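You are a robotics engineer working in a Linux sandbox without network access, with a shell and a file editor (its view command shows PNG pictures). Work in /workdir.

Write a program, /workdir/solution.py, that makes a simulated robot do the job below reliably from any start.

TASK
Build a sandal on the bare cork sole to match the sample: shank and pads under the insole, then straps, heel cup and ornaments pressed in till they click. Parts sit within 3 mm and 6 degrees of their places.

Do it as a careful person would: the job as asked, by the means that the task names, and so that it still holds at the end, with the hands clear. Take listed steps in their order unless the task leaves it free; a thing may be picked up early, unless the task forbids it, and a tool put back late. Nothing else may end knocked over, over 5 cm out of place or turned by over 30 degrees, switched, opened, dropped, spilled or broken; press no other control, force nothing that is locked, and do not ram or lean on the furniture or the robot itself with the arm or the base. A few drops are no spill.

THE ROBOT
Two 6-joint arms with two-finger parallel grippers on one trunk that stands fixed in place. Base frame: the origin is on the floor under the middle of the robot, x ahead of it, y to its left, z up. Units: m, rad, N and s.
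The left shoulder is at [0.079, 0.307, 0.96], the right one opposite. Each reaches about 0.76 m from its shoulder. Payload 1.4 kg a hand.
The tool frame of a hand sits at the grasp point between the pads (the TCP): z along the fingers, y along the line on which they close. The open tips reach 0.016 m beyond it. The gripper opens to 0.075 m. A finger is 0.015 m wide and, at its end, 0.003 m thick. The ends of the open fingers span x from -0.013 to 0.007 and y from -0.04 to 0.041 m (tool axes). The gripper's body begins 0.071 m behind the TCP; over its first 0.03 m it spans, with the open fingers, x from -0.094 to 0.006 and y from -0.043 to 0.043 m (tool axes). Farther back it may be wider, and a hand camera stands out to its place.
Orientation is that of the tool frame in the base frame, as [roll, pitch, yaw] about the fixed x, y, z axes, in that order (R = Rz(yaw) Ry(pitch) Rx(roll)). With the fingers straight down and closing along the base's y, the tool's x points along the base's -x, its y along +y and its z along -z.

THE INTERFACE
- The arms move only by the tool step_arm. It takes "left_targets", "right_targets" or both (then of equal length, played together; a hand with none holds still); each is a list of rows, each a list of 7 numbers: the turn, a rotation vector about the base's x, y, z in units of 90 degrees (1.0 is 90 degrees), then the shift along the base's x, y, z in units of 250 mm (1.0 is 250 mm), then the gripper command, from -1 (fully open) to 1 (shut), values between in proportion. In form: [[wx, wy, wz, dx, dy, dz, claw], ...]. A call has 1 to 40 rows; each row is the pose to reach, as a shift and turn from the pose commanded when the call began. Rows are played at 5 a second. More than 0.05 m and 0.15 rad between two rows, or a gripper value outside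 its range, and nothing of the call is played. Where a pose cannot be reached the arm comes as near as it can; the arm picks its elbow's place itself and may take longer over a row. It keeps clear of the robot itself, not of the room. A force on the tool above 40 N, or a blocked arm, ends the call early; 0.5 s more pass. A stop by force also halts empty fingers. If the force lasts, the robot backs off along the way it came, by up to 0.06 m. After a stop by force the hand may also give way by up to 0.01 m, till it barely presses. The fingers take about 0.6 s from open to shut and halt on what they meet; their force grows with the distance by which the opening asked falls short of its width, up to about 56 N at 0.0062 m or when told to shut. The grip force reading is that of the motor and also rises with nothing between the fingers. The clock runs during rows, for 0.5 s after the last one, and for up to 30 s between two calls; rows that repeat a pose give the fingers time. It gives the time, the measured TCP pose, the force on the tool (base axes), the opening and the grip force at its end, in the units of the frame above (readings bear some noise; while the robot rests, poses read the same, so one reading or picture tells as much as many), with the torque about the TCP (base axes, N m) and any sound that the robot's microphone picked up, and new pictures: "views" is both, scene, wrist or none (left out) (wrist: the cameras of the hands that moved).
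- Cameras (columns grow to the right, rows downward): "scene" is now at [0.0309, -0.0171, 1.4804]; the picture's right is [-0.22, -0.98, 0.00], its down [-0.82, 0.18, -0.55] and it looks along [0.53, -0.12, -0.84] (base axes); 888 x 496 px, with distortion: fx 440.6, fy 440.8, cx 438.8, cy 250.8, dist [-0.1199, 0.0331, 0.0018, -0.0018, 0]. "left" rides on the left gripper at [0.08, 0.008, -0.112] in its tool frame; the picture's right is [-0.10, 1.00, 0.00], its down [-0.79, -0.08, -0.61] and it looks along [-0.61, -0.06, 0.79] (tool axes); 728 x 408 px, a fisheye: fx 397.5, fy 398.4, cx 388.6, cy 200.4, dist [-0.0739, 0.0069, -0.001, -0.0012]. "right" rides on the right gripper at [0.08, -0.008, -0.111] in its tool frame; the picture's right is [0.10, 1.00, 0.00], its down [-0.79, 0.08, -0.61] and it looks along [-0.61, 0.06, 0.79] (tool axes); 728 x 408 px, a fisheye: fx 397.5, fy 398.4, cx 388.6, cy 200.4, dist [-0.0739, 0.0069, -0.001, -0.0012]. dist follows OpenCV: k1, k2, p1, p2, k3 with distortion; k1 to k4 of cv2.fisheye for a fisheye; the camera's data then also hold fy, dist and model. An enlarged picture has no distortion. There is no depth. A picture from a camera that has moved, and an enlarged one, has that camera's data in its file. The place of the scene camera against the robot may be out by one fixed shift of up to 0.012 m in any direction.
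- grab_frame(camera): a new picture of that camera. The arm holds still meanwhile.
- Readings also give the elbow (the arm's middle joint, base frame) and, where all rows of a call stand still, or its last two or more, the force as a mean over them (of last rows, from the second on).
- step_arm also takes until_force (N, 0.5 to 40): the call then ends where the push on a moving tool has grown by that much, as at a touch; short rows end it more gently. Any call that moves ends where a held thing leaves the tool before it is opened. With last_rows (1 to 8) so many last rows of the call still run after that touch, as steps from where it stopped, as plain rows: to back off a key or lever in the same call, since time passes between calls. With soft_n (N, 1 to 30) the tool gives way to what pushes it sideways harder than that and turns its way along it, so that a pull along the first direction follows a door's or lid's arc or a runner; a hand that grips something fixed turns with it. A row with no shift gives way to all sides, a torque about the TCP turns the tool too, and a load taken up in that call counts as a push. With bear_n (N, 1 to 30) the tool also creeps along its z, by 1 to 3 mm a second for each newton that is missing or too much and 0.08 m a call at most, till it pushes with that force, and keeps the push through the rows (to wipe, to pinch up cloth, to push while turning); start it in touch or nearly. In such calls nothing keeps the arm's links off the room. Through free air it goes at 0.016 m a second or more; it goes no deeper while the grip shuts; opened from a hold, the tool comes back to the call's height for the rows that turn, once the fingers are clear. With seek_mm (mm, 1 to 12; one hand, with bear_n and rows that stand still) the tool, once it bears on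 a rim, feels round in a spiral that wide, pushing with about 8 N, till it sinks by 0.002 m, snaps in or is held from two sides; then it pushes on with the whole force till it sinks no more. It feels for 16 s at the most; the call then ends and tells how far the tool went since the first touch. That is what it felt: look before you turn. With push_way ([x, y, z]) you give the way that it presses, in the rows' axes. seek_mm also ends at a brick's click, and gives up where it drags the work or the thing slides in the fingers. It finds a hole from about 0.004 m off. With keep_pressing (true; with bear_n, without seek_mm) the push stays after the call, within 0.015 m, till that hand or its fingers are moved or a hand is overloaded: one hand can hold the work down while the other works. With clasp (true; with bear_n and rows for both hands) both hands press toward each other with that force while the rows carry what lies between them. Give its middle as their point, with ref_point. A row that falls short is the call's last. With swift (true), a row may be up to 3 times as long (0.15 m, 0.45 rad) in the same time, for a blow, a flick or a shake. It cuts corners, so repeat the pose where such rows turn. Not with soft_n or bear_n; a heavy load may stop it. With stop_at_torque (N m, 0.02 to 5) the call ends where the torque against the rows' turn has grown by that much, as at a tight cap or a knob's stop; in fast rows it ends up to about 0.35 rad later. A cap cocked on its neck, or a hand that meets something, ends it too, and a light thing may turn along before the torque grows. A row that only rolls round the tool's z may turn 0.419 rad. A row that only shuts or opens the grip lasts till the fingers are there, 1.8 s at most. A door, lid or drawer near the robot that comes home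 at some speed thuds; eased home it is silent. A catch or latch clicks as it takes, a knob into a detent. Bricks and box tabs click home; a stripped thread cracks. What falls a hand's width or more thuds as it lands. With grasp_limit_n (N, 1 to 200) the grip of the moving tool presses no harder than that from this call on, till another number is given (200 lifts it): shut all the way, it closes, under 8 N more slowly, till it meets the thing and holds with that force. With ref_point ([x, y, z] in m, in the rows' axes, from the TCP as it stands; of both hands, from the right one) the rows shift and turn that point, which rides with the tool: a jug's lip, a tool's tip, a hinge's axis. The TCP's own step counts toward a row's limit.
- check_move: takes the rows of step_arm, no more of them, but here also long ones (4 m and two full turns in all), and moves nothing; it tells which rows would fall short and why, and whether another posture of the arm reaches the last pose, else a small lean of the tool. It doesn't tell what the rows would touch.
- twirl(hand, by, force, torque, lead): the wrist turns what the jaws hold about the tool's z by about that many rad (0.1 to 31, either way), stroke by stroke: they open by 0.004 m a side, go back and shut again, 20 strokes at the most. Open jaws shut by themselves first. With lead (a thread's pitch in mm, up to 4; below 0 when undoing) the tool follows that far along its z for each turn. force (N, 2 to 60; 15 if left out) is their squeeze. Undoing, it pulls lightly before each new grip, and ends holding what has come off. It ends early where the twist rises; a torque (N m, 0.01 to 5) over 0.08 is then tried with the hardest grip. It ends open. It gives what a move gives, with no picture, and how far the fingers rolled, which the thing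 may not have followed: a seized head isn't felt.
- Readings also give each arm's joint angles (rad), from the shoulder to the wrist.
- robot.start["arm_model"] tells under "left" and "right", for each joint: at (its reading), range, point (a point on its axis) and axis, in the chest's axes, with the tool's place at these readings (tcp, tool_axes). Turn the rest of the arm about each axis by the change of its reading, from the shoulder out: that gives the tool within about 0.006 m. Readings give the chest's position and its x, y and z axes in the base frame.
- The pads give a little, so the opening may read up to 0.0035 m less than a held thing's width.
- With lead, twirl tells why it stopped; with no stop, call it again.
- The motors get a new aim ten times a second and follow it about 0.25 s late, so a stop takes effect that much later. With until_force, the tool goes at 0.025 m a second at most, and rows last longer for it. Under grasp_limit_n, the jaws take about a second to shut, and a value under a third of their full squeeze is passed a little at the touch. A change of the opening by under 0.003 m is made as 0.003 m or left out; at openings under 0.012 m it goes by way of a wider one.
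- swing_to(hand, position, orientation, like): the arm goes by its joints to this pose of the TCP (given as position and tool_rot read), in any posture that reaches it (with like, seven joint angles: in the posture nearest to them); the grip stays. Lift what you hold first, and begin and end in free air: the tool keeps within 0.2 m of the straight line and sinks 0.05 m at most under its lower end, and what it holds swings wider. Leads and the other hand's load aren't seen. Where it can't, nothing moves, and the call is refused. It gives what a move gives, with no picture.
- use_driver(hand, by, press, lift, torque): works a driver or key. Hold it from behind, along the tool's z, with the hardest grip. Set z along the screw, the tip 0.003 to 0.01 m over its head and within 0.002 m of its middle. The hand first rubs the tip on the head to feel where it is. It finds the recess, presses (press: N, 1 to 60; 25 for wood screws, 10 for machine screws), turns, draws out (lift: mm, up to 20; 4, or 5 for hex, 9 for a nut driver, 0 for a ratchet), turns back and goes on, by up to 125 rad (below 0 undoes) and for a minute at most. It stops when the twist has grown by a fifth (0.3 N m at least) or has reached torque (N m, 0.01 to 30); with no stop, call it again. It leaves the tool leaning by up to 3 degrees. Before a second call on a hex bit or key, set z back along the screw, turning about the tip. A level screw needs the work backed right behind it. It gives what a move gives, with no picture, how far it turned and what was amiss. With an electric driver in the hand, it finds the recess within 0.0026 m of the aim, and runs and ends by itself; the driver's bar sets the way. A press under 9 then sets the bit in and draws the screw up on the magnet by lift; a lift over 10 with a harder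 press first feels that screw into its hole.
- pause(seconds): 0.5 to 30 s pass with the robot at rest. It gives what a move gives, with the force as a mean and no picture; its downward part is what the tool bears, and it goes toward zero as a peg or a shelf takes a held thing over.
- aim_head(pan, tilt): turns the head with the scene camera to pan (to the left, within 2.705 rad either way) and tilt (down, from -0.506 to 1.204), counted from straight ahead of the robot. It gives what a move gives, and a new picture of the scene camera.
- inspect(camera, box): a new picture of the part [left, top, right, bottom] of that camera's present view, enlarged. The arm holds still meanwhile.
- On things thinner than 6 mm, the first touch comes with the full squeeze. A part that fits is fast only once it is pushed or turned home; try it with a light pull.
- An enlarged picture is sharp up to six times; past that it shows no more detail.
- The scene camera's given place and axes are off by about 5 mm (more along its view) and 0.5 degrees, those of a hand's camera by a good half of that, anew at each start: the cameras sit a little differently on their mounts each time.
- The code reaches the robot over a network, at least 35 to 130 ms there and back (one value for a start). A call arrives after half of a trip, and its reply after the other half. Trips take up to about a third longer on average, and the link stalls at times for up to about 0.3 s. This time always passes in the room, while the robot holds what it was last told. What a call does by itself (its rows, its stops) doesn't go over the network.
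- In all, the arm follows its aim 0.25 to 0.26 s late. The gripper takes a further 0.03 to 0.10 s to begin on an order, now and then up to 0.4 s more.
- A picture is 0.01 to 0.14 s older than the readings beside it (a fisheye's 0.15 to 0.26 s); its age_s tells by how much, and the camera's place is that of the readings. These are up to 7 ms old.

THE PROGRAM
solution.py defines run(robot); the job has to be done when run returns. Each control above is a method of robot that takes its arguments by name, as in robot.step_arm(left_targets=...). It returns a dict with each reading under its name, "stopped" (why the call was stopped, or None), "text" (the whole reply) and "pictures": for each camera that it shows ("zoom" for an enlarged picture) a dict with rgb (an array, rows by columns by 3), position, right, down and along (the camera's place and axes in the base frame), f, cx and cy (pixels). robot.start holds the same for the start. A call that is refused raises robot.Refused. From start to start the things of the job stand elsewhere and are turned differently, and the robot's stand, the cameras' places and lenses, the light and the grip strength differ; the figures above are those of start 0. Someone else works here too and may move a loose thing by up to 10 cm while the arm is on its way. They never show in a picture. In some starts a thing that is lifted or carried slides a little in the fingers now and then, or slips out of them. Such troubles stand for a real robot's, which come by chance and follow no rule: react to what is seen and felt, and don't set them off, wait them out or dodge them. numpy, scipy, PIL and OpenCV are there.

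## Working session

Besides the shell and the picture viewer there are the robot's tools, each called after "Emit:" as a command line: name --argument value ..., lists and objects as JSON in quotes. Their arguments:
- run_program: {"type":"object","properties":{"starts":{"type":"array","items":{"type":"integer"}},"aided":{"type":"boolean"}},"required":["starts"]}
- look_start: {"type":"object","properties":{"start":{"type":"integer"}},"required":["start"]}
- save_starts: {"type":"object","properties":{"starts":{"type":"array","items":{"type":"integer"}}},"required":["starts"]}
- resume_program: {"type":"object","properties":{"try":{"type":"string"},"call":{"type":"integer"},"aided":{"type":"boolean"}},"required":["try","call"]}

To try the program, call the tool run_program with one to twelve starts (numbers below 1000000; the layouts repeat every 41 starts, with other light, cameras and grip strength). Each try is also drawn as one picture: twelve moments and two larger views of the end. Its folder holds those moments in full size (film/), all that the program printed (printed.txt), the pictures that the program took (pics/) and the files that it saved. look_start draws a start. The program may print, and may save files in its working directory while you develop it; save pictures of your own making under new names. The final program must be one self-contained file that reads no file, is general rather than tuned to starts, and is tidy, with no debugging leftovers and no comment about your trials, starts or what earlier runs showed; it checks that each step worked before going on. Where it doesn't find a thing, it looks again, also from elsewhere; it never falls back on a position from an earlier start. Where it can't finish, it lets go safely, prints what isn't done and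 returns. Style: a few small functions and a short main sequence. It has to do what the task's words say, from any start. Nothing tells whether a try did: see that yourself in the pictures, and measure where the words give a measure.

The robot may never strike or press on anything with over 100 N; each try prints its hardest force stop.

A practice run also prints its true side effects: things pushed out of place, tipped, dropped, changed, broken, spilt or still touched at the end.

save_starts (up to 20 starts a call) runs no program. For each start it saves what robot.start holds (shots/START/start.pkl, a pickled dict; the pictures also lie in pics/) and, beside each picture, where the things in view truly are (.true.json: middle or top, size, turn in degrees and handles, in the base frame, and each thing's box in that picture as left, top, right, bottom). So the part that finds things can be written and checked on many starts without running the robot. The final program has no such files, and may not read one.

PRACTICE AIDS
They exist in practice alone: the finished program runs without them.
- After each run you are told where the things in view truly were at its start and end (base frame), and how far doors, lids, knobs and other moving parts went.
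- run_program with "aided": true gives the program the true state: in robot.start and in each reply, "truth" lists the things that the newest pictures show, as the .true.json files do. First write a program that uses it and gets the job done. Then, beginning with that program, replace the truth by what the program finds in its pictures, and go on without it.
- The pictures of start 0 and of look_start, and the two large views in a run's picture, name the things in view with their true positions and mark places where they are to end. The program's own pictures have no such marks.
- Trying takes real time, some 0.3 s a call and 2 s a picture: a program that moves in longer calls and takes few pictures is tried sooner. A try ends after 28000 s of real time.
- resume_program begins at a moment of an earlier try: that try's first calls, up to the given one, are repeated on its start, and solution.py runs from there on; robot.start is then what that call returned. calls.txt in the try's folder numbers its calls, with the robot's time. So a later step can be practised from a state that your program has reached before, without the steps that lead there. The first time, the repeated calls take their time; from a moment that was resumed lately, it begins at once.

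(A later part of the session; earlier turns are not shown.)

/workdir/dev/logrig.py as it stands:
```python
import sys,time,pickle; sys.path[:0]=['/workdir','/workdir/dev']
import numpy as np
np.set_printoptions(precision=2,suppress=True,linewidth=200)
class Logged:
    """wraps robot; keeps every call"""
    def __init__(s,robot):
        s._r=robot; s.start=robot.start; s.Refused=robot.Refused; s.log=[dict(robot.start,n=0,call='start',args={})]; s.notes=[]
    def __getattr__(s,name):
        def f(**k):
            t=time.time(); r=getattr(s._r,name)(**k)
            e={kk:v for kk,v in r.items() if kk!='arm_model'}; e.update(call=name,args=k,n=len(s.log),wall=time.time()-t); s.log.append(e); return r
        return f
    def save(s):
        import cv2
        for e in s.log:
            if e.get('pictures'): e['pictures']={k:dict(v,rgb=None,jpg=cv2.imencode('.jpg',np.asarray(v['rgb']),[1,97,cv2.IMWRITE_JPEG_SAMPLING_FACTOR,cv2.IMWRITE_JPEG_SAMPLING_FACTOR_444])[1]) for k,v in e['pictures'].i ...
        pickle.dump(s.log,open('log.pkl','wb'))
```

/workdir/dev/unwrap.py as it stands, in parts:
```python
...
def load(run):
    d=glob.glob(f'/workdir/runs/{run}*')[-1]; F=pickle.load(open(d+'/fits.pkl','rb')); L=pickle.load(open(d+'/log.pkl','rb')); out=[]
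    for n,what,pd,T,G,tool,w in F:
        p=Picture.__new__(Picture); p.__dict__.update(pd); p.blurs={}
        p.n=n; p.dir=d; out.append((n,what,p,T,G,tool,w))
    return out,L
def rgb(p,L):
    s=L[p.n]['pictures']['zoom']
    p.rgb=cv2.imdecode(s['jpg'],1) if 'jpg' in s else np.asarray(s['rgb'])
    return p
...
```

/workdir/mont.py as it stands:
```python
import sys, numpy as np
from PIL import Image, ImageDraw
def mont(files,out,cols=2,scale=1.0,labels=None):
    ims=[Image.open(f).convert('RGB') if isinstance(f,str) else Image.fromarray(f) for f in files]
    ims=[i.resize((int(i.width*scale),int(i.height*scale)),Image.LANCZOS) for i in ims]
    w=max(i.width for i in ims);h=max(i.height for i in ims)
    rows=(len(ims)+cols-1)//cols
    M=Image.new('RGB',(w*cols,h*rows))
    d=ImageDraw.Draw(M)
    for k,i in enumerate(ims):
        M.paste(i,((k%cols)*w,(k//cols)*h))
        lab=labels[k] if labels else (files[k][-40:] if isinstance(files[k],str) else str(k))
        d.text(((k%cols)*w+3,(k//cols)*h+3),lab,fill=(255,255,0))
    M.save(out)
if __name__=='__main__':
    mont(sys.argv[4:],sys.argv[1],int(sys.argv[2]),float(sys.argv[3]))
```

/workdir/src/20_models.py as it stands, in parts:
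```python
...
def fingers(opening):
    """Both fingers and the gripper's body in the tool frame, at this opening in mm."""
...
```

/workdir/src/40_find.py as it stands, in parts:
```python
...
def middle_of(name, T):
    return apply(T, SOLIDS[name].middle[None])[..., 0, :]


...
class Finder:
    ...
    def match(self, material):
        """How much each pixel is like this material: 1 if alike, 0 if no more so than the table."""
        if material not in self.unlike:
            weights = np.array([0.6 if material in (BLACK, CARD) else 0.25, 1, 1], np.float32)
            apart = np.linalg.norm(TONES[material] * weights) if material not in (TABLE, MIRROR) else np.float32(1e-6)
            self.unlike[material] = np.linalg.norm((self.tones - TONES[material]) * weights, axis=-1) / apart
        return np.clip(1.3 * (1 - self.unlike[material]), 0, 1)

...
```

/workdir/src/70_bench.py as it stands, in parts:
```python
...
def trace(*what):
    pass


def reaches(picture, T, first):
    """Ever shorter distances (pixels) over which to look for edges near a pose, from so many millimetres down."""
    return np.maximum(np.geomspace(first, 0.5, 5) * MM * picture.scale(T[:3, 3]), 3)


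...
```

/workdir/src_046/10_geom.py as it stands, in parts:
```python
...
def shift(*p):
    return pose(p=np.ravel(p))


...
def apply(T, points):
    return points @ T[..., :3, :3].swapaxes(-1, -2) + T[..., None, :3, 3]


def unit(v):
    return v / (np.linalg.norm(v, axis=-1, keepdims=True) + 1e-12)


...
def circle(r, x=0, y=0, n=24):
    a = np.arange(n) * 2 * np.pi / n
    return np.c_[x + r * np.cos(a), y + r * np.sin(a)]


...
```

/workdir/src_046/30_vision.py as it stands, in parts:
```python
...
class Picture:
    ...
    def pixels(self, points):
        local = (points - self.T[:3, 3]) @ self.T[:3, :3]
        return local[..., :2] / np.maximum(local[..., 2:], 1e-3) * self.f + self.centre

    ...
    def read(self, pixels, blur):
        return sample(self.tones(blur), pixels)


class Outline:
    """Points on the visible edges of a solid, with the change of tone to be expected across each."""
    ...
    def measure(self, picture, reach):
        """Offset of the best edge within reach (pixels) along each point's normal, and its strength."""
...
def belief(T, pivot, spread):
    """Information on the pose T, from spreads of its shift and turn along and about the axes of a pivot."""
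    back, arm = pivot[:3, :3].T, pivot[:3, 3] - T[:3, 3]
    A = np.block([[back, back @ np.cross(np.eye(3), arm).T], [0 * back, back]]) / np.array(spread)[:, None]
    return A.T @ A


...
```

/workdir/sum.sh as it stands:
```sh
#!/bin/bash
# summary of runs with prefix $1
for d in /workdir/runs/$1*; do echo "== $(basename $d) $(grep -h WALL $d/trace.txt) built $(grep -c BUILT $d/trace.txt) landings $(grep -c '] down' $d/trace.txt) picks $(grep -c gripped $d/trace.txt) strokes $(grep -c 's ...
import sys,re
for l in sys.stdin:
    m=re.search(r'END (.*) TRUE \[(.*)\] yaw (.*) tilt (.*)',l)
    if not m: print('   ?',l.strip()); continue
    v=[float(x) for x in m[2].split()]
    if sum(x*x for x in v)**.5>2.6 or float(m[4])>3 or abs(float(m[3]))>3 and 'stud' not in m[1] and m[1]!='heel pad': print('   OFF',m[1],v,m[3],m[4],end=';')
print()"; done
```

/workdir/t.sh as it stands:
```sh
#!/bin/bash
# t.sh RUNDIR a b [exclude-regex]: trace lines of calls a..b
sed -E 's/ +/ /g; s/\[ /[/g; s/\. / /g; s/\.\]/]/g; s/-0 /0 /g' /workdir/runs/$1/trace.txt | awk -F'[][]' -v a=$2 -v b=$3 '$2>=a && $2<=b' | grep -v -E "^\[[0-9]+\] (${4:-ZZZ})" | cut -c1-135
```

```bash
cd /workdir && cat dev/harness.py dev/res.py dev/unwrap.py dev/st.py dev/hp.py; ls runs | tail -12; df -h . | tail -1
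```

```text
import sys,time,pickle,os; sys.path[:0]=['/workdir','/workdir/dev']
import sol
from sol import *
from logrig import Logged
np.set_printoptions(precision=1,suppress=True,linewidth=200)
U=np.array([1e3]*3+[57.3]*3)
class H:
    def __init__(s,robot):
        s.R=Logged(robot); s.out=open('trace.txt','w'); s.fits=[]; s.t0=time.time(); sol.trace=s.trace; s.bench=None; s.current=None
    def say(s,*a):
        with np.printoptions(precision=1,suppress=True): print(f'[{len(s.R.log)-1}]',*a,flush=True,file=s.out)
    def trace(s,what,*a):
        if a and isinstance(a[0],Hand) and len(a)>3 and isinstance(a[3],Fit):
            hand,p,solid,fit,T=a[:5]; others=a[5] if len(a)>5 else ()
            o=Outline(p,solid,fit.T,others,700); im=(255*(p.rgb/255.)**.7).astype(np.uint8)
            if len(o.points):
                off,pw=o.measure(p,3)
                for x,u,b in zip(o.pixels,off,pw): cv2.circle(im,tuple((x*16).astype(int)),16,(0,255,0) if abs(u)<1.5 and b>.3 else (255,0,255),-1,cv2.LINE_AA,4)
            n=len(s.R.log)-1; cv2.imwrite(f'f{n:04d}_{what.replace(" ","_")}.jpg',im[...,::-1])
            s.fits.append((n,what,{k:v for k,v in p.__dict__.items() if k not in('rgb','blurs')},fit.T,T,hand.tool,hand.width)); pickle.dump(s.fits,open('fits.pkl','wb'))
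            s.say(what,hand.side[0],f'q {fit.quality:.2f} n {fit.seen}',gap(fit.T,T)*U)
        elif what=='built': s.say('BUILT',*a,s.true_seat(a[0])); s.check(a[0])
        elif what in('touch','down','aim','pressed'): s.say(what,*a,s.true_seat(s.current,what!='pressed'))
        elif what=='gripped': s.current=a[0]; s.say(what,*a)
        else: s.say(what,*a)
    def true_seat(s,name,mouth=False):
        from tf import TRUE
        tr=s.truth()
        if 'cork sole' not in tr: return ''
        k=[x for kk,x in tr.items() if kk.startswith(TRUE.get(name,name))]
        if not k: return ''
        S=lying('sole',0,*tr['cork sole']['centre'][:2],np.radians(tr['cork sole']['yaw']))
        return f"TRUE {((np.array(k[0]['centre'])-middle_of(name,S@SEATS[name]))*1e3-UP*DEPTHS[name]*mouth).round(1)} yaw {(k[0]['yaw']-tr['cork sole']['yaw']+90)%180-90} tilt {k[0]['tilt']}"
    def check(s,tag=''):
        b=s.bench; st=dict(table=b.table,poses=b.poses,built=b.built,correction=b.correction,hands=[{k:v for k,v in h.__dict__.items() if k!='rig'} for h in b.hands])
        n=len(s.R.log)-1; pickle.dump(st,open(f'state{n}.pkl','wb')); s.say('CHECKPOINT',tag,'t',b.rig.readings['time_s'],'wall',round(time.time()-s.t0))
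    def restore(s,path):
        st=pickle.load(open(path,'rb')); b=s.bench=Bench.__new__(Bench); b.rig=Rig(s.R); b.hands=[]
        for d in st.pop('hands'):
            d.pop('hold',None); h=Hand.__new__(Hand); h.__dict__.update(d); h.rig=b.rig; b.hands.append(h)
        b.__dict__.update(st); return b
    def truth(s):
        d={}
        for e in s.R.log:
            for t in e.get('truth') or []: d[t['name']]=t
        return d
    def compare(s):
        from tf import TRUE
        np.set_printoptions(precision=1)
        tr=s.truth(); out=[]
        for n,T in s.bench.poses.items():
            k=[x for kk,x in tr.items() if kk.startswith(TRUE.get(n,n))]
            if k: out.append(f"{n[:6]} {(middle_of(n,T)-k[0]['centre'])*1e3}")
        s.say(' '.join(out))

def full(robot):
    h=H(robot); B=sol.Bench
    def bench(r): h.bench=B(r); return h.bench
    sol.Bench=bench; cal=sol.calibrate
    def calibrate(b): cal(b); h.compare(); h.check('calibrated')
    sol.calibrate=calibrate
    try: sol.run(h.R)
    finally:
        for n in SEATS: h.say('END',n,h.true_seat(n))
        h.say('WALL',round(time.time()-h.t0)); h.R.save()
import sys
run,n=sys.argv[1:3]; body=sys.argv[3] if len(sys.argv)>3 else 'for name in loose(b): build(b,name)'
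open('/workdir/solution.py','w').write(f'''import sys; sys.path[:0]=['/workdir','/workdir/dev']
from harness import *
def run(robot):
    h=H(robot)
    try:
        b=h.restore('/workdir/runs/{run}/state{n}.pkl')
        {body}
    except Trouble as t: print('STOP',t)
    finally:
        for n in SEATS: h.say('END',n,h.true_seat(n))
        h.R.save()
''')
import sys,pickle,glob; sys.path[:0]=['/workdir','/workdir/dev']
from sol import *
from PIL import Image
def load(run):
    d=glob.glob(f'/workdir/runs/{run}*')[-1]; F=pickle.load(open(d+'/fits.pkl','rb')); L=pickle.load(open(d+'/log.pkl','rb')); out=[]
    for n,what,pd,T,G,tool,w in F:
        p=Picture.__new__(Picture); p.__dict__.update(pd); p.blurs={}
        p.n=n; p.dir=d; out.append((n,what,p,T,G,tool,w))
    return out,L
def rgb(p,L):
    s=L[p.n]['pictures']['zoom']
    p.rgb=cv2.imdecode(s['jpg'],1) if 'jpg' in s else np.asarray(s['rgb'])
    return p
if __name__=='__main__':
    F,L=load('037'); print(L[21]['pictures']['zoom'].keys())
    ims=[]
    for n,what,p,T,G,tool,w in F:
        if n in (3,5,11,19,21,25,127,129,133,140,155,157,161) and 'strap' in what:
            name=what.replace('hold ',''); rgb(p,L)
            line=curve(mirrored(ARCHES[name]),2000); nn=normals_of(line); out=line+1.48*nn
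            s=np.r_[0,np.cumsum(np.linalg.norm(np.diff(line,axis=0),axis=1))]; s-=s[-1]/2
            S=np.arange(-80,80,0.1); x=np.interp(S,s,out[:,0]); z=np.interp(S,s,out[:,1]); W=SLOTS[name][3]/2+4; Y=np.arange(-W,W,0.1)
            P=np.stack(np.broadcast_arrays(x[None],Y[:,None],z[None]),-1)*MM
            im=sample(p.rgb,p.pixels(apply(T,P.reshape(-1,3))).reshape(P.shape[:2]+(2,)))
            nx=np.interp(S,s,nn[:,0]); nz=np.interp(S,s,nn[:,1]); eye=(inv(T)@p.T)[:3,3]/MM
            im[:,((eye[0]-x)*nx+(eye[2]-z)*nz)<0]//=4
            for k in range(0,1600,100): im[:6,k]=(0,255,0)
            cv2.putText(im,str(n),(3,30),0,1,(255,255,0)); ims.append(im[:70] if 0 else np.r_[im[:60],im[-60:]])
    cv2.imwrite('/workdir/v/m.png',np.concatenate(ims)[...,::-1])
import sys,pickle,glob; sys.path[:0]=['/workdir','/workdir/dev']
from sol import *
np.set_printoptions(precision=3,suppress=True,linewidth=200)
class A(Arm):
    def __init__(s,side): super().__init__(side); s.joints=TUCKED.copy()
ARMS=[A('left'),A('right')]
def state(run,n):
    d=glob.glob(f'/workdir/runs/{run}*')[-1]; st=pickle.load(open(f'{d}/state{n}.pkl','rb')); b=Bench.__new__(Bench); b.__dict__.update(st); b.hd=b.hands; b.hands=ARMS; return b
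# offline helper: a Hand-like object from a logged reading
from st import *
from unwrap import load,rgb
class FakeRig:
    def __init__(s,r): s.readings=r; s.snaps=0
def hands(b,L,n):
    r={}
    for e in L[:n+1]: r.update({k:v for k,v in e.items() if k!='pictures'})
    out=[]
    for d in b.hd:
        h=Hand.__new__(Hand); h.__dict__.update(d); h.rig=FakeRig(r); out.append(h)
    b.hands=out; return out
051_start6
051_start7
052_start0
052_start1
052_start10
052_start4
052_start6
052_start7
052_start8
052_start9
053_start9
054_start9
/dev/vda        252G  7.6G   74G  10% /
```

```bash
cd /workdir && ./sum.sh 052 14 | cut -c1-220; ./t.sh 052_start4 575 640 'sole|carrier' | head -70
```

```text
== 052_start0 [297] WALL 593 built 3 landings 4 picks 6 strokes 2
[209] TROUBLE the sole is not where it was
[265] TROUBLE the insole is nowhere to be seen
[295] TROUBLE the insole is nowhere to be seen
   OFF insole [-439.0, -651.0, -771.1] 27.0 180;   OFF toe strap [-17.6, -142.8, -33.2] -34.0 90;   OFF wide strap [-117.6, 126.1, -34.1] 33.0 90;   OFF instep strap [-130.0, -440.1, -49.2] 77.0 90;   OFF heel cup [-102.
== 052_start1 [569] WALL 1000 built 9 landings 14 picks 16 strokes 0
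[460] TROUBLE the buckle is not held as it should be
[479] TROUBLE no hand can get at the buckle
[485] TROUBLE no hand can get at the buckle
[504] TROUBLE no hand can get at the buckle
[523] TROUBLE no hand can get at the buckle
[529] TROUBLE no hand can get at the buckle
[548] TROUBLE no hand can get at the buckle
[567] TROUBLE no hand can get at the buckle
   OFF buckle [128.4, -324.9, -68.9] -2.0 154;   OFF large stud [43.0, -420.1, -94.6] 71.0 0;
== 052_start10 [360] WALL 793 built 4 landings 4 picks 6 strokes 4
[120] TROUBLE the hand does not get to the heel pad
[251] TROUBLE there is no place for the toe strap
[318] TROUBLE the toe strap is nowhere to be seen
[358] TROUBLE the toe strap is nowhere to be seen
   OFF toe strap [-289.9, -268.8, 91.8] 10.0 0;   OFF wide strap [90.9, -469.9, -34.1] -68.0 90;   OFF instep strap [-64.6, -405.1, -49.2] 72.0 90;   OFF heel cup [-5.1, -294.2, -30.1] -14.0 90;   OFF small stud [-77.9, 
== 052_start4 [709] WALL 1330 built 8 landings 14 picks 21 strokes 0
[196] TROUBLE the toe strap is not where it was
[264] TROUBLE the toe strap is not where it was
[310] TROUBLE the toe strap cannot be lined up
[433] TROUBLE the instep strap is not held as it should be
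[448] TROUBLE the instep strap is not held as it should be
[463] TROUBLE the instep strap is not held as it should be
[482] TROUBLE the instep strap is not held as it should be
[675] TROUBLE the small stud is not at its place
[692] TROUBLE no hand can get at the small stud
[697] TROUBLE no hand can get at the small stud
[699] TROUBLE no hand can get at the small stud
[701] TROUBLE no hand can get at the small stud
[703] TROUBLE no hand can get at the small stud
[705] TROUBLE no hand can get at the small stud
   OFF small stud [-138.9, -95.8, -54.6] -82.0 90;   OFF buckle [78.9, -341.9, -54.9] 22.0 0;   OFF large stud [-68.6, -383.1, -94.6] 86.0 0;
== 052_start6 [742] WALL 1418 built 11 landings 32 picks 19 strokes 2
[283] TROUBLE the instep strap is not where it was
[691] TROUBLE the large stud does not go in

== 052_start7 [312] WALL 700 built 4 landings 5 picks 8 strokes 0
[226] TROUBLE the toe strap is not where it was
[256] TROUBLE there is no place for the toe strap
[310] TROUBLE the toe strap is nowhere to be seen
   OFF toe strap [-7.2, 214.2, -773.2] -2.0 90;   OFF wide strap [108.3, -449.0, -34.1] -71.0 90;   OFF instep strap [-31.2, -551.2, -49.2] 84.0 90;   OFF heel cup [-166.3, -371.2, -30.1] -63.0 90;   OFF small stud [-103
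== 052_start8 [597] WALL 1097 built 9 landings 10 picks 18 strokes 2
[140] TROUBLE it slipped out of the fingers
[179] TROUBLE it slipped out of the fingers
[502] TROUBLE the buckle is not held as it should be
[522] TROUBLE the buckle is not where it was
[528] TROUBLE the buckle is not where it was
[549] TROUBLE no hand can get at the buckle
[595] TROUBLE the buckle is nowhere to be seen
   OFF forefoot pad [-0.8, 0.1, -0.6] 0.0 180;   OFF buckle [148.4, -291.9, -67.9] 12.0 17;   OFF large stud [2.2, -372.0, -94.6] 29.0 0;
== 052_start9 [271] WALL 516 built 3 landings 6 picks 8 strokes 0
[160] TROUBLE it slipped out of the fingers
[172] TROUBLE it slipped out of the fingers
[191] TROUBLE the insole is not held as it should be
[201] TROUBLE it slipped out of the fingers
[226] TROUBLE the insole is not held as it should be
[242] TROUBLE the insole is not held as it should be
[256] TROUBLE the insole is not held as it should be
[270] TROUBLE the insole is not held as it should be
   OFF insole [-182.0, 250.0, -31.1] -3.0 0;   OFF toe strap [-111.5, 152.2, -33.2] -64.0 90;   OFF wide strap [32.8, -194.0, -34.1] 6.0 90;   OFF instep strap [-98.9, -409.2, -49.2] 61.0 90;   OFF heel cup [-126.6, -261
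[576] pressed 12 [-1.6 -1.3 0.6 0.1 0 -0.1] [1.0, 0.2, 13.7] 0 TRUE [-0.1 -0.2 0.9] yaw 0.0 tilt 0
[577] pressed 19 [-1.6 0.4 -0.8 0.1 0.1 0.1] [0.4, 0.0, 18.4] 0 TRUE [-0.1 -0.2 0.9] yaw 0.0 tilt 0
[578] pressed 24 [-3.1 -0.3 -2.7 0.1 0.3 0 ] [1.2, -0.1, 22.4] 1 TRUE [-0.1 0.8 -0.1] yaw 0.0 tilt 0
[582] BUILT heel cup TRUE [-0.1 0.8 -0.1] yaw 0.0 tilt 0
[582] CHECKPOINT heel cup t 1142.0 wall 1052
[584] small stud l q 0.96 n 352 [0.6 0 -1.4 -0.1 -0.1 0.1]
[586] small stud l q 0.91 n 362 [-2.1 1.3 2.9 -0.3 -0.2 0.1]
[587] at grasp [0.3 0.9 1.7 -0.6 0.1 -0.8]
[588] at grasp [1.2 -1.1 1.6 -7.2 -6.6 -1.8]
[589] at grasp [0.1 -0.1 1.2 -4.3 -1.5 3.2]
[591] gripped small stud 13.1 14.00000013051193 27.1
[593] hold small stud l q 0.95 n 462 [1 -2.4 0.4 -6.9 5.6 -1.2]
[595] hold small stud l q 0.86 n 468 [0.9 0.1 -0.9 0 0.5 0 ]
[598] hold small stud l q 0.86 n 452 [-0.5 -0.2 0.3 0 -0.6 -0.1]
[598] touch [-7.1 2.5 0 0.9 0.9 0 ] stretch [3.7 0.5 -5.8] TRUE [-10.9 3.2 -1.2] yaw -51.0 tilt 2
[600] hold small stud l q 0.90 n 470 [0.7 0.1 -0.3 0 -0.1 0 ]
[600] aim [0.8 2 -7 -0.2 0.4 0.5] miss 2.8 tilt 1.0 TRUE [1.1 -0.8 6.8] yaw -51.0 tilt 1
[602] hold small stud l q 0.87 n 472 [0.8 0.1 -0.4 0 -0.5 -0.1]
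[602] aim [-1.3 1 -7.7 -0.4 1.6 0.1] miss 0.8 tilt 1.3 TRUE [3.1 -0.8 7.8] yaw -51.0 tilt 1
[604] hold small stud l q 0.86 n 473 [0.6 0.1 -0.4 0 -0.3 0 ]
[604] aim [-2.8 1.6 -8 -0.3 2.2 0.4] miss 0.6 tilt 1.5 TRUE [5.1 -1.8 7.8] yaw -51.0 tilt 0
[606] hold small stud l q 0.87 n 456 [0.1 0 -0.2 -0.1 0.4 0 ]
[606] aim [-3 -1.5 -3.5 0.4 0 -0.5] miss 3.0 tilt 1.3 TRUE [5.1 2.2 2.8] yaw -50.0 tilt 2
[608] hold small stud l q 0.89 n 453 [-0.4 -0.1 0.2 0 0.1 0 ]
[608] aim [-1 0.5 -2.6 1.1 -0.7 -0.2] miss 0.3 tilt 1.3 TRUE [3.1 0.2 2.8] yaw -51.0 tilt 3
[609] landed [0.7 -0.6 0.2 -1 0.8 0.2]
[611] down [1.1 -0.7 -0.8 -1 0.4 0.2] TRUE [3.1 0.2 -0.2] yaw -51.0 tilt 5
[614] hold small stud l q 0.74 n 440 [0.2 -0.1 0.6 0 -0.1 0 ]
[614] aim [0.1 -1.7 -2.2 0.9 -0.8 -0.4] miss 2.2 tilt 1.6 TRUE [2.1 2.2 2.8] yaw -51.0 tilt 6
[616] hold small stud l q 0.85 n 437 [0 0 0 0 0 -0]
[616] aim [0.8 -0.1 -2.1 1.3 -1.1 0 ] miss 1.5 tilt 1.6 TRUE [1.1 1.2 2.8] yaw -51.0 tilt 5
[618] hold small stud l q 0.76 n 440 [0.2 -0.1 -0.1 0 -0.1 -0.1]
[618] aim [-0.1 0.7 -2.3 1.6 -0.8 -0.1] miss 0.6 tilt 1.6 TRUE [2.1 0.2 2.8] yaw -51.0 tilt 5
[619] landed [0.9 -1.3 -0.6 -1.6 0.8 0.2]
[621] down [1 -0.9 -0.6 -1.1 0.5 0.1] TRUE [3.1 0.2 -0.2] yaw -51.0 tilt 6
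[624] hold small stud l q 0.85 n 445 [-0.3 0 0.1 0 -0.3 -0.1]
[624] aim [0.1 -0.6 -0.2 1.1 -0.5 0 ] miss 0.6 tilt 1.3 TRUE [2.1 0.2 0.8] yaw -51.0 tilt 6
[626] hold small stud l q 0.80 n 462 [0.3 0.1 0.1 0.1 -0.1 0 ]
[626] aim [-4.9 1.7 -6 0.6 1.2 0.1] miss 3.3 tilt 0.2 TRUE [7.1 -1.8 5.8] yaw -51.0 tilt 6
[628] hold small stud l q 0.77 n 464 [0.1 0 -0.2 0.1 0.2 0 ]
[628] aim [-0.6 1.1 -5.4 0.4 0 -0.2] miss 0.9 tilt 0.4 TRUE [3.1 -1.8 5.8] yaw -51.0 tilt 6
[630] hold small stud l q 0.80 n 463 [0.9 0.4 -0.7 1.7 0.6 -0.2]
[630] aim [-1.5 0.2 -6.1 -1.4 -0.3 -0.1] miss 1.0 tilt 1.6 TRUE [4.1 -0.8 5.8] yaw -51.0 tilt 6
[632] hold small stud l q 0.78 n 457 [0 0 0 0.1 -0.1 0 ]
[632] aim [-2.2 1.5 -6.1 -1 0.1 -1.3] miss 0.7 tilt 1.7 TRUE [4.1 -1.8 5.8] yaw -50.0 tilt 6
[633] landed [1.1 -1.8 -0.1 1.4 0.4 1.2]
[635] down [2.6 -2.4 -0.9 0.4 -0.7 0.2] TRUE [5.1 -1.8 -0.2] yaw -51.0 tilt 5
[638] hold small stud l q 0.80 n 458 [0.1 0 0 0.1 -0.2 0 ]
[638] aim [-4.5 3.6 -5.1 -1.1 0.4 -1.3] miss 4.1 tilt 2.2 TRUE [7.1 -2.8 4.8] yaw -50.0 tilt 6
[640] hold small stud l q 0.84 n 433 [-0.1 0.2 -0.1 1.3 0.9 0 ]
[640] aim [-1.6 1.5 -5 -2.8 -1 -1.4] miss 0.6 tilt 3.5 TRUE [4.1 0.2 4.8] yaw -50.0 tilt 7
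```

```bash
cd /workdir && ls runs/052_start4/f058[3-9]* runs/052_start4/f059* runs/052_start4/f06[01]* | grep stud | head -9 > /tmp/l; python3 mont.py v/m.png 3 0.6 $(cat /tmp/l); cat /tmp/l; ./t.sh 052_start6 418 450 'sole|carrier' | head -24
```

```text
runs/052_start4/f0584_small_stud.jpg
runs/052_start4/f0586_small_stud.jpg
runs/052_start4/f0593_hold_small_stud.jpg
runs/052_start4/f0595_hold_small_stud.jpg
runs/052_start4/f0598_hold_small_stud.jpg
runs/052_start4/f0600_hold_small_stud.jpg
runs/052_start4/f0602_hold_small_stud.jpg
runs/052_start4/f0604_hold_small_stud.jpg
runs/052_start4/f0606_hold_small_stud.jpg
[418] gripped small stud 12.7 14.00000013051193 26.9
[420] hold small stud l q 0.97 n 512 [-0.4 -1.1 1 -2.3 5.1 0 ]
[422] hold small stud l q 0.95 n 517 [4.8 1 -0.9 -0.1 0 0.1]
[425] hold small stud l q 0.82 n 415 [0 0 0 0.1 -0.2 0 ]
[425] touch [-30.6 -0.6 0 -0.7 2.1 -1.6] stretch [11.9 1.4 -21 ] TRUE [-21.2 3.2 -3.2] yaw -42.0 tilt 3
[427] hold small stud l q 0.93 n 515 [0.6 0.1 0 0.1 -0.1 0 ]
[427] aim [1.7 -1.1 -2.6 -0.3 -0.5 0.3] miss 3.0 tilt 0.2 TRUE [12.8 5.2 -0.2] yaw -41.0 tilt 2
[429] hold small stud l q 0.86 n 521 [0.4 0.1 -0.1 0.2 -0.6 0 ]
[429] aim [-1.9 0.5 -4.5 0.2 0.9 0 ] miss 0.3 tilt 0.2 TRUE [16.8 4.2 1.8] yaw -40.0 tilt 1
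[430] landed [1.1 0 0.3 0 -0.5 0.1]
[432] down [0.9 -0.3 0.4 0 -0.7 0 ] TRUE [15.8 4.2 -2.2] yaw -40.0 tilt 1
[435] hold small stud l q 0.91 n 521 [0.5 0.1 -0.1 0.2 -0.6 -0.1]
[435] aim [-2.2 0.8 -6.5 0.3 1.9 0.2] miss 0.2 tilt 1.0 TRUE [16.8 4.2 3.8] yaw -40.0 tilt 1
[436] landed [1.4 0.4 0.7 -0.1 -1.4 -0.1]
[438] down [0.9 -0.4 0.4 0.2 -0.9 0.3] TRUE [14.8 4.2 -2.2] yaw -40.0 tilt 1
[441] hold small stud l q 0.92 n 519 [0.3 0.1 0 0.2 -0.5 0 ]
[441] aim [-3.1 0.3 -6.9 0.2 2.5 0.1] miss 1.0 tilt 1.3 TRUE [16.8 3.2 4.8] yaw -40.0 tilt 0
[443] hold small stud l q 0.88 n 524 [0 0 0 0 0.1 0 ]
[443] aim [-2 1.4 -6.3 0.2 2.1 0.9] miss 0.5 tilt 1.4 TRUE [16.8 2.2 3.8] yaw -41.0 tilt 1
[444] landed [0.6 -1.5 0.9 0.1 -1.6 -1 ]
[446] down [1.1 -2 0.7 0 -1 -0.3] TRUE [15.8 2.2 -2.2] yaw -40.0 tilt 2
[449] hold small stud l q 0.92 n 523 [0.1 0.1 0 0.1 -0.1 0 ]
[449] aim [-2.6 2.5 -7 -0.1 1.9 0.6] miss 1.6 tilt 1.3 TRUE [16.8 2.2 4.8] yaw -41.0 tilt 1
```

View /workdir/v/m.png

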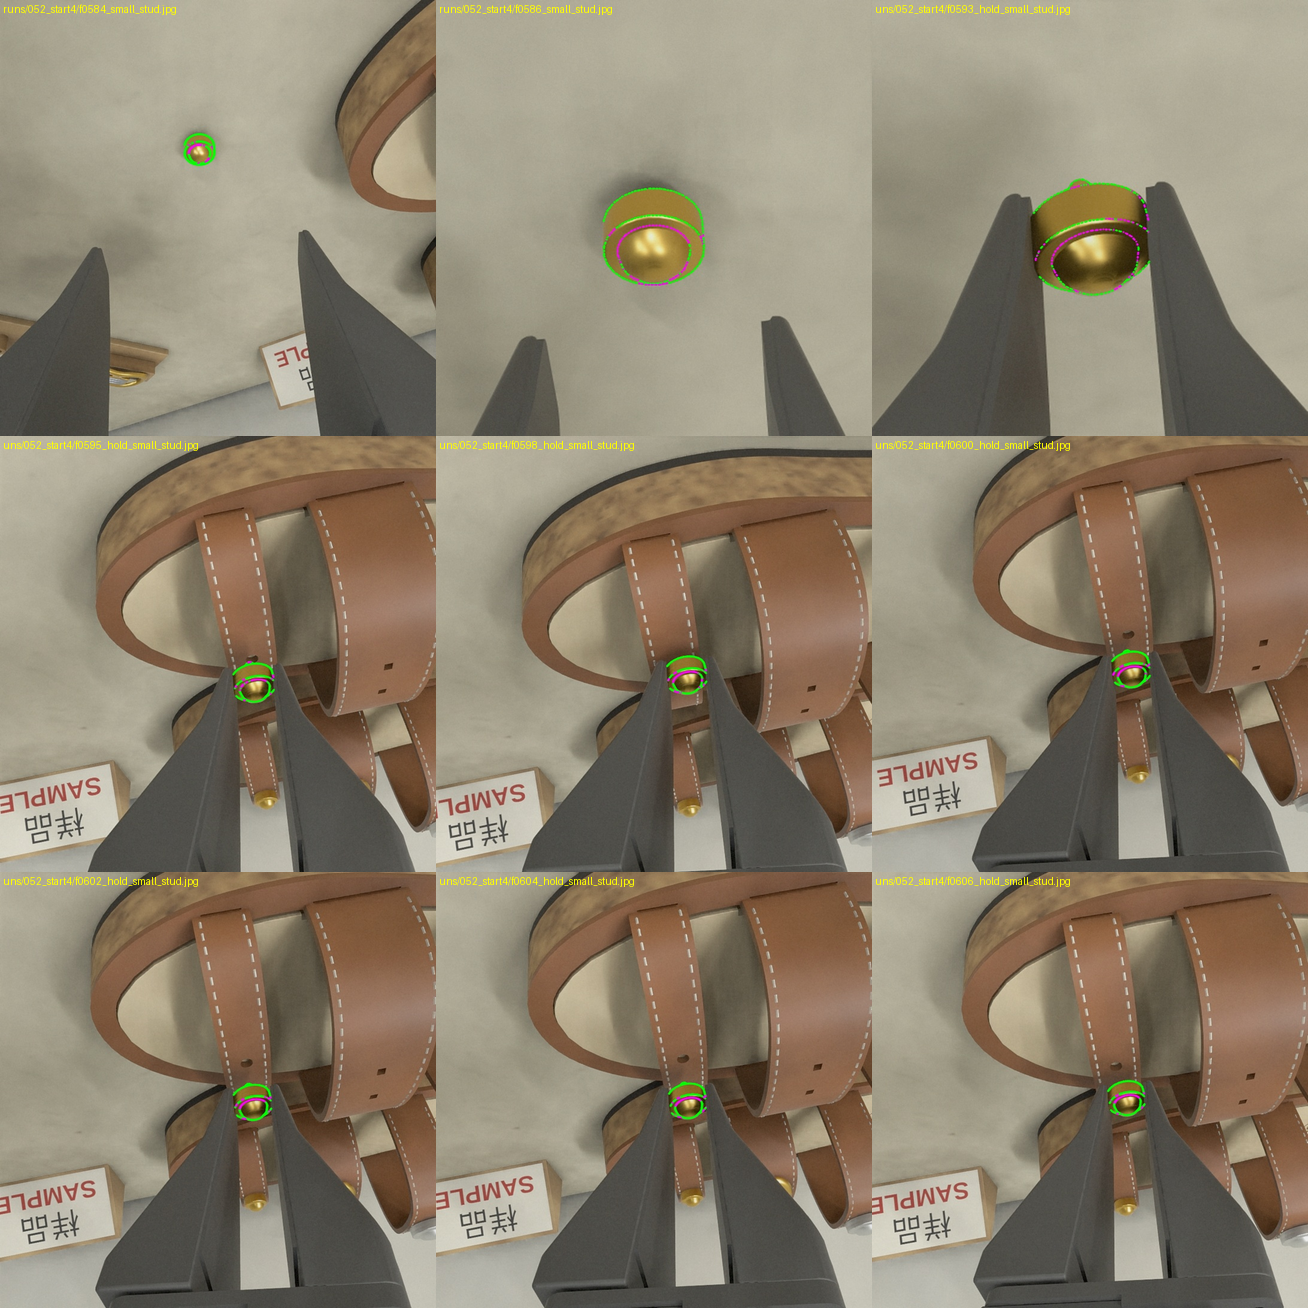

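```bash
cd /workdir && ./t.sh 052_start6 408 428 | head -30; ls runs/052_start6/f04[12][0-9]* | grep -E 'hold|carrier' | head -6 > /tmp/l; python3 mont.py v/m.png 3 0.6 $(cat /tmp/l); cat > /tmp/a.py <<'E'
import sys; sys.path[:0]=['/workdir/dev']
from unwrap import *
F,L=load('052_start6')
np.set_printoptions(precision=3,suppress=True,linewidth=200)
for n in range(420,428):
    e=L[n]
    if 'left_position' in e: print(n,e['left_position'],e['left_joint angles'],e['left_ft_force'],e.get('stopped'))
E
python3 /tmp/a.py
```

```text
[408] small stud l q 0.98 n 347 [2.1 -12.4 3 0 -0.2 -1.1]
[410] small stud l q 0.87 n 355 [-5.6 4.4 4.5 -0.4 0.1 -6.4]
[412] small stud l q 0.86 n 356 [-0.2 -1.5 -0.1 -0.6 -0.2 -6 ]
[414] small stud l q 0.88 n 348 [0.5 2.4 0 -0.3 -0.1 -0.9]
[416] small stud l q 0.87 n 354 [-0.3 -0.8 -0.2 0 0.1 -1.8]
[417] at grasp [0.1 0.1 -0.1 4.1 4.5 -9.2]
[418] gripped small stud 12.7 14.00000013051193 26.9
[420] hold small stud l q 0.97 n 512 [-0.4 -1.1 1 -2.3 5.1 0 ]
[422] hold small stud l q 0.95 n 517 [4.8 1 -0.9 -0.1 0 0.1]
[422] sole l q 0.63 n 555 [1.2 -0.6 3 -1.2 0.4 -1.7]
[422] carrier l q 0.16 n 352 [0.1 0.3 -0.3 -0.6 0.2 0.5]
[425] hold small stud l q 0.82 n 415 [0 0 0 0.1 -0.2 0 ]
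[425] sole l q 0.78 n 528 [1.8 -0.7 -1.1 0.7 -0.8 2.1]
[425] carrier l q 0.83 n 326 [-0.2 0.2 0.3 0.2 0.3 0.2]
[425] touch [-30.6 -0.6 0 -0.7 2.1 -1.6] stretch [11.9 1.4 -21 ] TRUE [-21.2 3.2 -3.2] yaw -42.0 tilt 3
[427] hold small stud l q 0.93 n 515 [0.6 0.1 0 0.1 -0.1 0 ]
[427] sole l q 0.75 n 525 [-0.2 -0.9 0.3 0 0.1 -0.1]
[427] carrier l q 0.82 n 376 [-0.1 0.1 0.2 0.1 0.4 0.2]
[427] aim [1.7 -1.1 -2.6 -0.3 -0.5 0.3] miss 3.0 tilt 0.2 TRUE [12.8 5.2 -0.2] yaw -41.0 tilt 2
421 [0.4661, 0.1965, 0.8277] [0.438, 0.396, 0.0, 2.218, -0.178, 2.183, 0.501] [1.2, -0.2, -1.4] None
423 [0.4585, 0.1979, 0.8351] [0.429, 0.339, 0.0, 2.272, -0.201, 2.147, 0.506] [-0.9, 0.1, 0.3] None
424 [0.4542, 0.2004, 0.8192] [0.428, 0.38, 0.0, 2.272, -0.206, 2.149, 0.504] [-1.3, 0.1, 0.7] None
426 [0.4886, 0.2015, 0.822] [0.398, 0.466, 0.0, 2.14, -0.183, 2.161, 0.482] [-1.1, 1.3, -0.2] None
```

View /workdir/v/m.png

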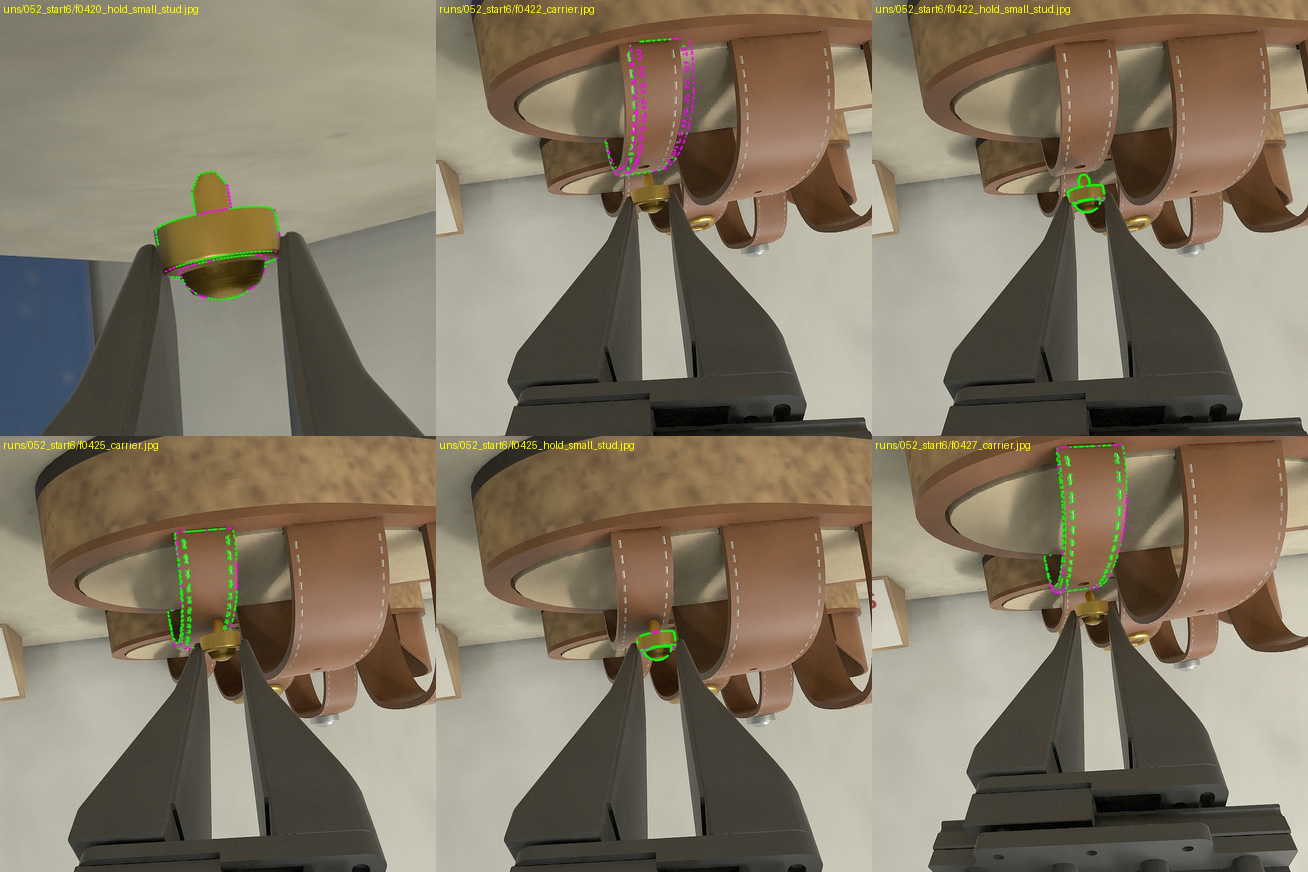

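```bash
cd /workdir && cat > dev/t_orn.py <<'E'
import sys,re,glob; sys.path[:0]=['/workdir','/workdir/dev']
from unwrap import *
np.set_printoptions(precision=1,suppress=True,linewidth=200)
cases=[]
for d in sorted(glob.glob('/workdir/runs/04[6-9]*')+glob.glob('/workdir/runs/05*')):
    try: tr=open(d+'/trace.txt').read().splitlines(); F,L=load(d.split('/')[-1])
    except Exception as e: continue
    ev=[(int(m[1]),m[2]) for l in tr if (m:=re.match(r'\[(\d+)\] (.*)',l))]
    for name in CARRIERS:
        b=[n for n,t in ev if t.startswith('BUILT '+name)]
        if not b: continue
        g=[n for n,t in ev if t.startswith('gripped '+name) and n<b[0]]
        if not g: continue
        g=g[-1]; downs=[n for n,t in ev if t.startswith('down') and g<n<b[0]]
        if not downs: continue
        holds=[f for f in F if f[1]=='hold '+name and g<f[0]<=downs[-1]]
        car=[f for f in F if f[1]=='carrier' and f[0]==downs[-1]][0]
        p=rgb(car[2],L); seat_=car[3]@inv(SEATS[CARRIERS[name]])@SEATS[name]
        first=holds[0]; rgb(first[2],L)
        cases.append(dict(run=d.split('/')[-1],name=name,first=first,holds=[(f[0],inv(f[2].T)@f[3]) for f in holds],down=car,seat=seat_,landings=len(downs)))
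pickle.dump(cases,open('/workdir/v/orn.pkl','wb'))
for c in cases:
    name=c['name']; p=c['down'][2]; tool,w=c['down'][5:7]
    T=p.T@c['holds'][-1][1]; others=[(fingers(round(w,1)),tool),(CLOSE_UP[CARRIERS[name]],c['down'][3])]
    f=Fit([(p,others)],SOLIDS[name],T,[.001]*3+[.02]*3,reaches(p,tool,2))
    eye=p.T[:3,3]; foot=apply(f.T,np.array([[0,0,0.003]]))[0]; ray=unit(foot-eye); s=c['seat'][:3,3]
    r=(s-eye)[:2]@ray[:2]/(ray[:2]@ray[:2]); at=eye+r*ray-s
    R=lambda X: np.linalg.norm(apply(X,np.array([[0,0,0.003]]))[0])
    kin=R(inv(c['first'][2].T)@c['first'][4])
    print(c['run'][:11],name[:5],'land',c['landings'],f'elev {np.degrees(np.arcsin(-ray[2])):.0f} q {f.quality:.2f} true {r*1e3:.1f} kin {(kin-r)*1e3:.1f} first {(R(c["holds"][0][1])-r)*1e3:.1f} second {(R(c["holds"][1][1])-r)*1e3:.1f} last {(R(c["holds"][-1][1])-r)*1e3:.1f} lateral {np.hypot(*at[:2])*1e3:.1f} z {at[2]*1e3-3:.1f}')
E
python3 dev/t_orn.py | sort -k2,2 -s
```

```text
Traceback (most recent call last):
  File "/workdir/dev/t_orn.py", line 17, in <module>
    car=[f for f in F if f[1]=='carrier' and f[0]==downs[-1]][0]
        ~~~~~~~~~~~~~~~~~~~~~~~~~~~~~~~~~~~~~~~~~~~~~~~~~~~~~^^^
IndexError: list index out of range
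```

```bash
cd /workdir && sed -i "s/car=\[f for f in F if f\[1\]=='carrier' and f\[0\]==downs\[-1\]\]\[0\]/car=[f for f in F if f[1]=='carrier' and f[0]==downs[-1]]\n        if not car: continue\n        car=car[0]/" dev/t_orn.py && python3 dev/t_orn.py | sort -k2,2 -s
```

```text
051_start5 buckl land 4 elev 19 q 0.86 true 150.3 kin -0.5 first -0.1 second 1.2 last 1.2 lateral 0.1 z 1.1
052_start6 buckl land 1 elev 41 q 0.80 true 151.1 kin -0.8 first -0.6 second 0.0 last 0.7 lateral 0.2 z 0.6
046_start2 large land 1 elev 38 q 0.85 true 158.3 kin -0.3 first -0.2 second -0.1 last 0.6 lateral 0.1 z -1.0
051_start5 large land 1 elev 43 q 0.89 true 150.6 kin 0.9 first 0.9 second 0.9 last 0.8 lateral 0.3 z 2.5
052_start6 large land 1 elev 52 q 0.90 true 151.2 kin 1.6 first 1.8 second 1.8 last 1.5 lateral 0.1 z 2.3
051_start5 small land 2 elev 56 q 0.85 true 152.5 kin 2.5 first 1.3 second 1.3 last 1.3 lateral 0.2 z 1.4
052_start6 small land 9 elev 13 q 0.84 true 146.0 kin 2.3 first 2.7 second 7.7 last 9.3 lateral 0.1 z 1.4
052_start8 small land 1 elev 54 q 0.82 true 156.8 kin 1.2 first 0.4 second 0.2 last -1.1 lateral 0.3 z 1.2
```

```bash
cd /workdir && cat > dev/t_orn2.py <<'E'
import sys,re,glob; sys.path[:0]=['/workdir','/workdir/dev']
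from unwrap import *
np.set_printoptions(precision=1,suppress=True,linewidth=200)
ims=[]
for c in sorted(pickle.load(open('/workdir/v/orn.pkl','rb')),key=lambda c:c['name']):
    name=c['name']; p=c['down'][2]; tool,w=c['down'][5:7]
    T=p.T@c['holds'][-1][1]; others=[(fingers(round(w,1)),tool),(CLOSE_UP[CARRIERS[name]],c['down'][3])]
    f=Fit([(p,others)],SOLIDS[name],T,[.001]*3+[.02]*3,reaches(p,tool,2))
    eye=p.T[:3,3]; foot=apply(f.T,np.array([[0,0,0.003]]))[0]; ray=unit(foot-eye); s=c['seat'][:3,3]
    r=(s-eye)[:2]@ray[:2]/(ray[:2]@ray[:2])
    R=lambda X: np.linalg.norm(apply(X,np.array([[0,0,0.003]]))[0])
    n,_,p,T,G,tool,w=c['first']; out=[]
    for d in (-3,0,3):
        S=shift(unit(T[:3,3]-p.T[:3,3])*d*MM)@T
        f=Fit([(p,[(fingers(round(w,1)),tool)])],SOLIDS[name],S,belief(S,p.T,[.005,.005,.03,.05,.05,.05]),(16,10,6,4,3,3,3),count=800)
        out.append((R(inv(p.T)@f.T)-r)*1e3)
    o=Outline(p,SOLIDS[name],f.T,[(fingers(round(w,1)),tool)],700); im=(255*(p.rgb/255.)**.7).astype(np.uint8); off,pw=o.measure(p,3)
    for x,u,b in zip(o.pixels,off,pw): cv2.circle(im,tuple((x*16).astype(int)),12,(0,255,0) if abs(u)<1.5 and b>.3 else (255,0,255),-1,cv2.LINE_AA,4)
    m=p.pixels(middle_of(name,f.T)).astype(int); h=200 if name!='buckle' else 330
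    ims.append(cv2.resize(cv2.getRectSubPix(im,(2*h,2*h),tuple(map(float,m))),(400,400)))
    print(c['run'][:11],name[:5],np.array(out),f'q {f.quality:.2f} w {w:.1f} ft',(inv(tool)@f.T)[:3,3]*1e3)
cv2.imwrite('/workdir/v/m.png',np.concatenate([np.concatenate(ims[:4],1),np.concatenate(ims[4:8],1)])[...,::-1])
E
python3 dev/t_orn2.py
```

```text
051_start5 buckl [0.1 0.1 0.1] q 0.68 w 26.0 ft [ 7.9  0.  21.4]
052_start6 buckl [-0.6 -0.6 -0.6] q 0.73 w 26.6 ft [ 2.9  0.  22.3]
046_start2 large [-0.2 -0.2 -0.1] q 0.73 w 20.7 ft [ 4.6 -0.5 25.8]
051_start5 large [0.8 0.8 0.8] q 0.70 w 20.8 ft [ 5.9 -1.  22.7]
052_start6 large [2. 2. 2.] q 0.78 w 20.6 ft [ 2.3 -0.4 25.4]
051_start5 small [0.8 0.8 0.8] q 0.92 w 12.8 ft [ 0.4 -0.3 22.2]
052_start6 small [2.9 3.  3. ] q 0.75 w 12.7 ft [10.7 -1.1 23. ]
052_start8 small [-0.7 -0.7 -0.7] q 0.88 w 12.7 ft [-0.2 -0.1 23.2]
```

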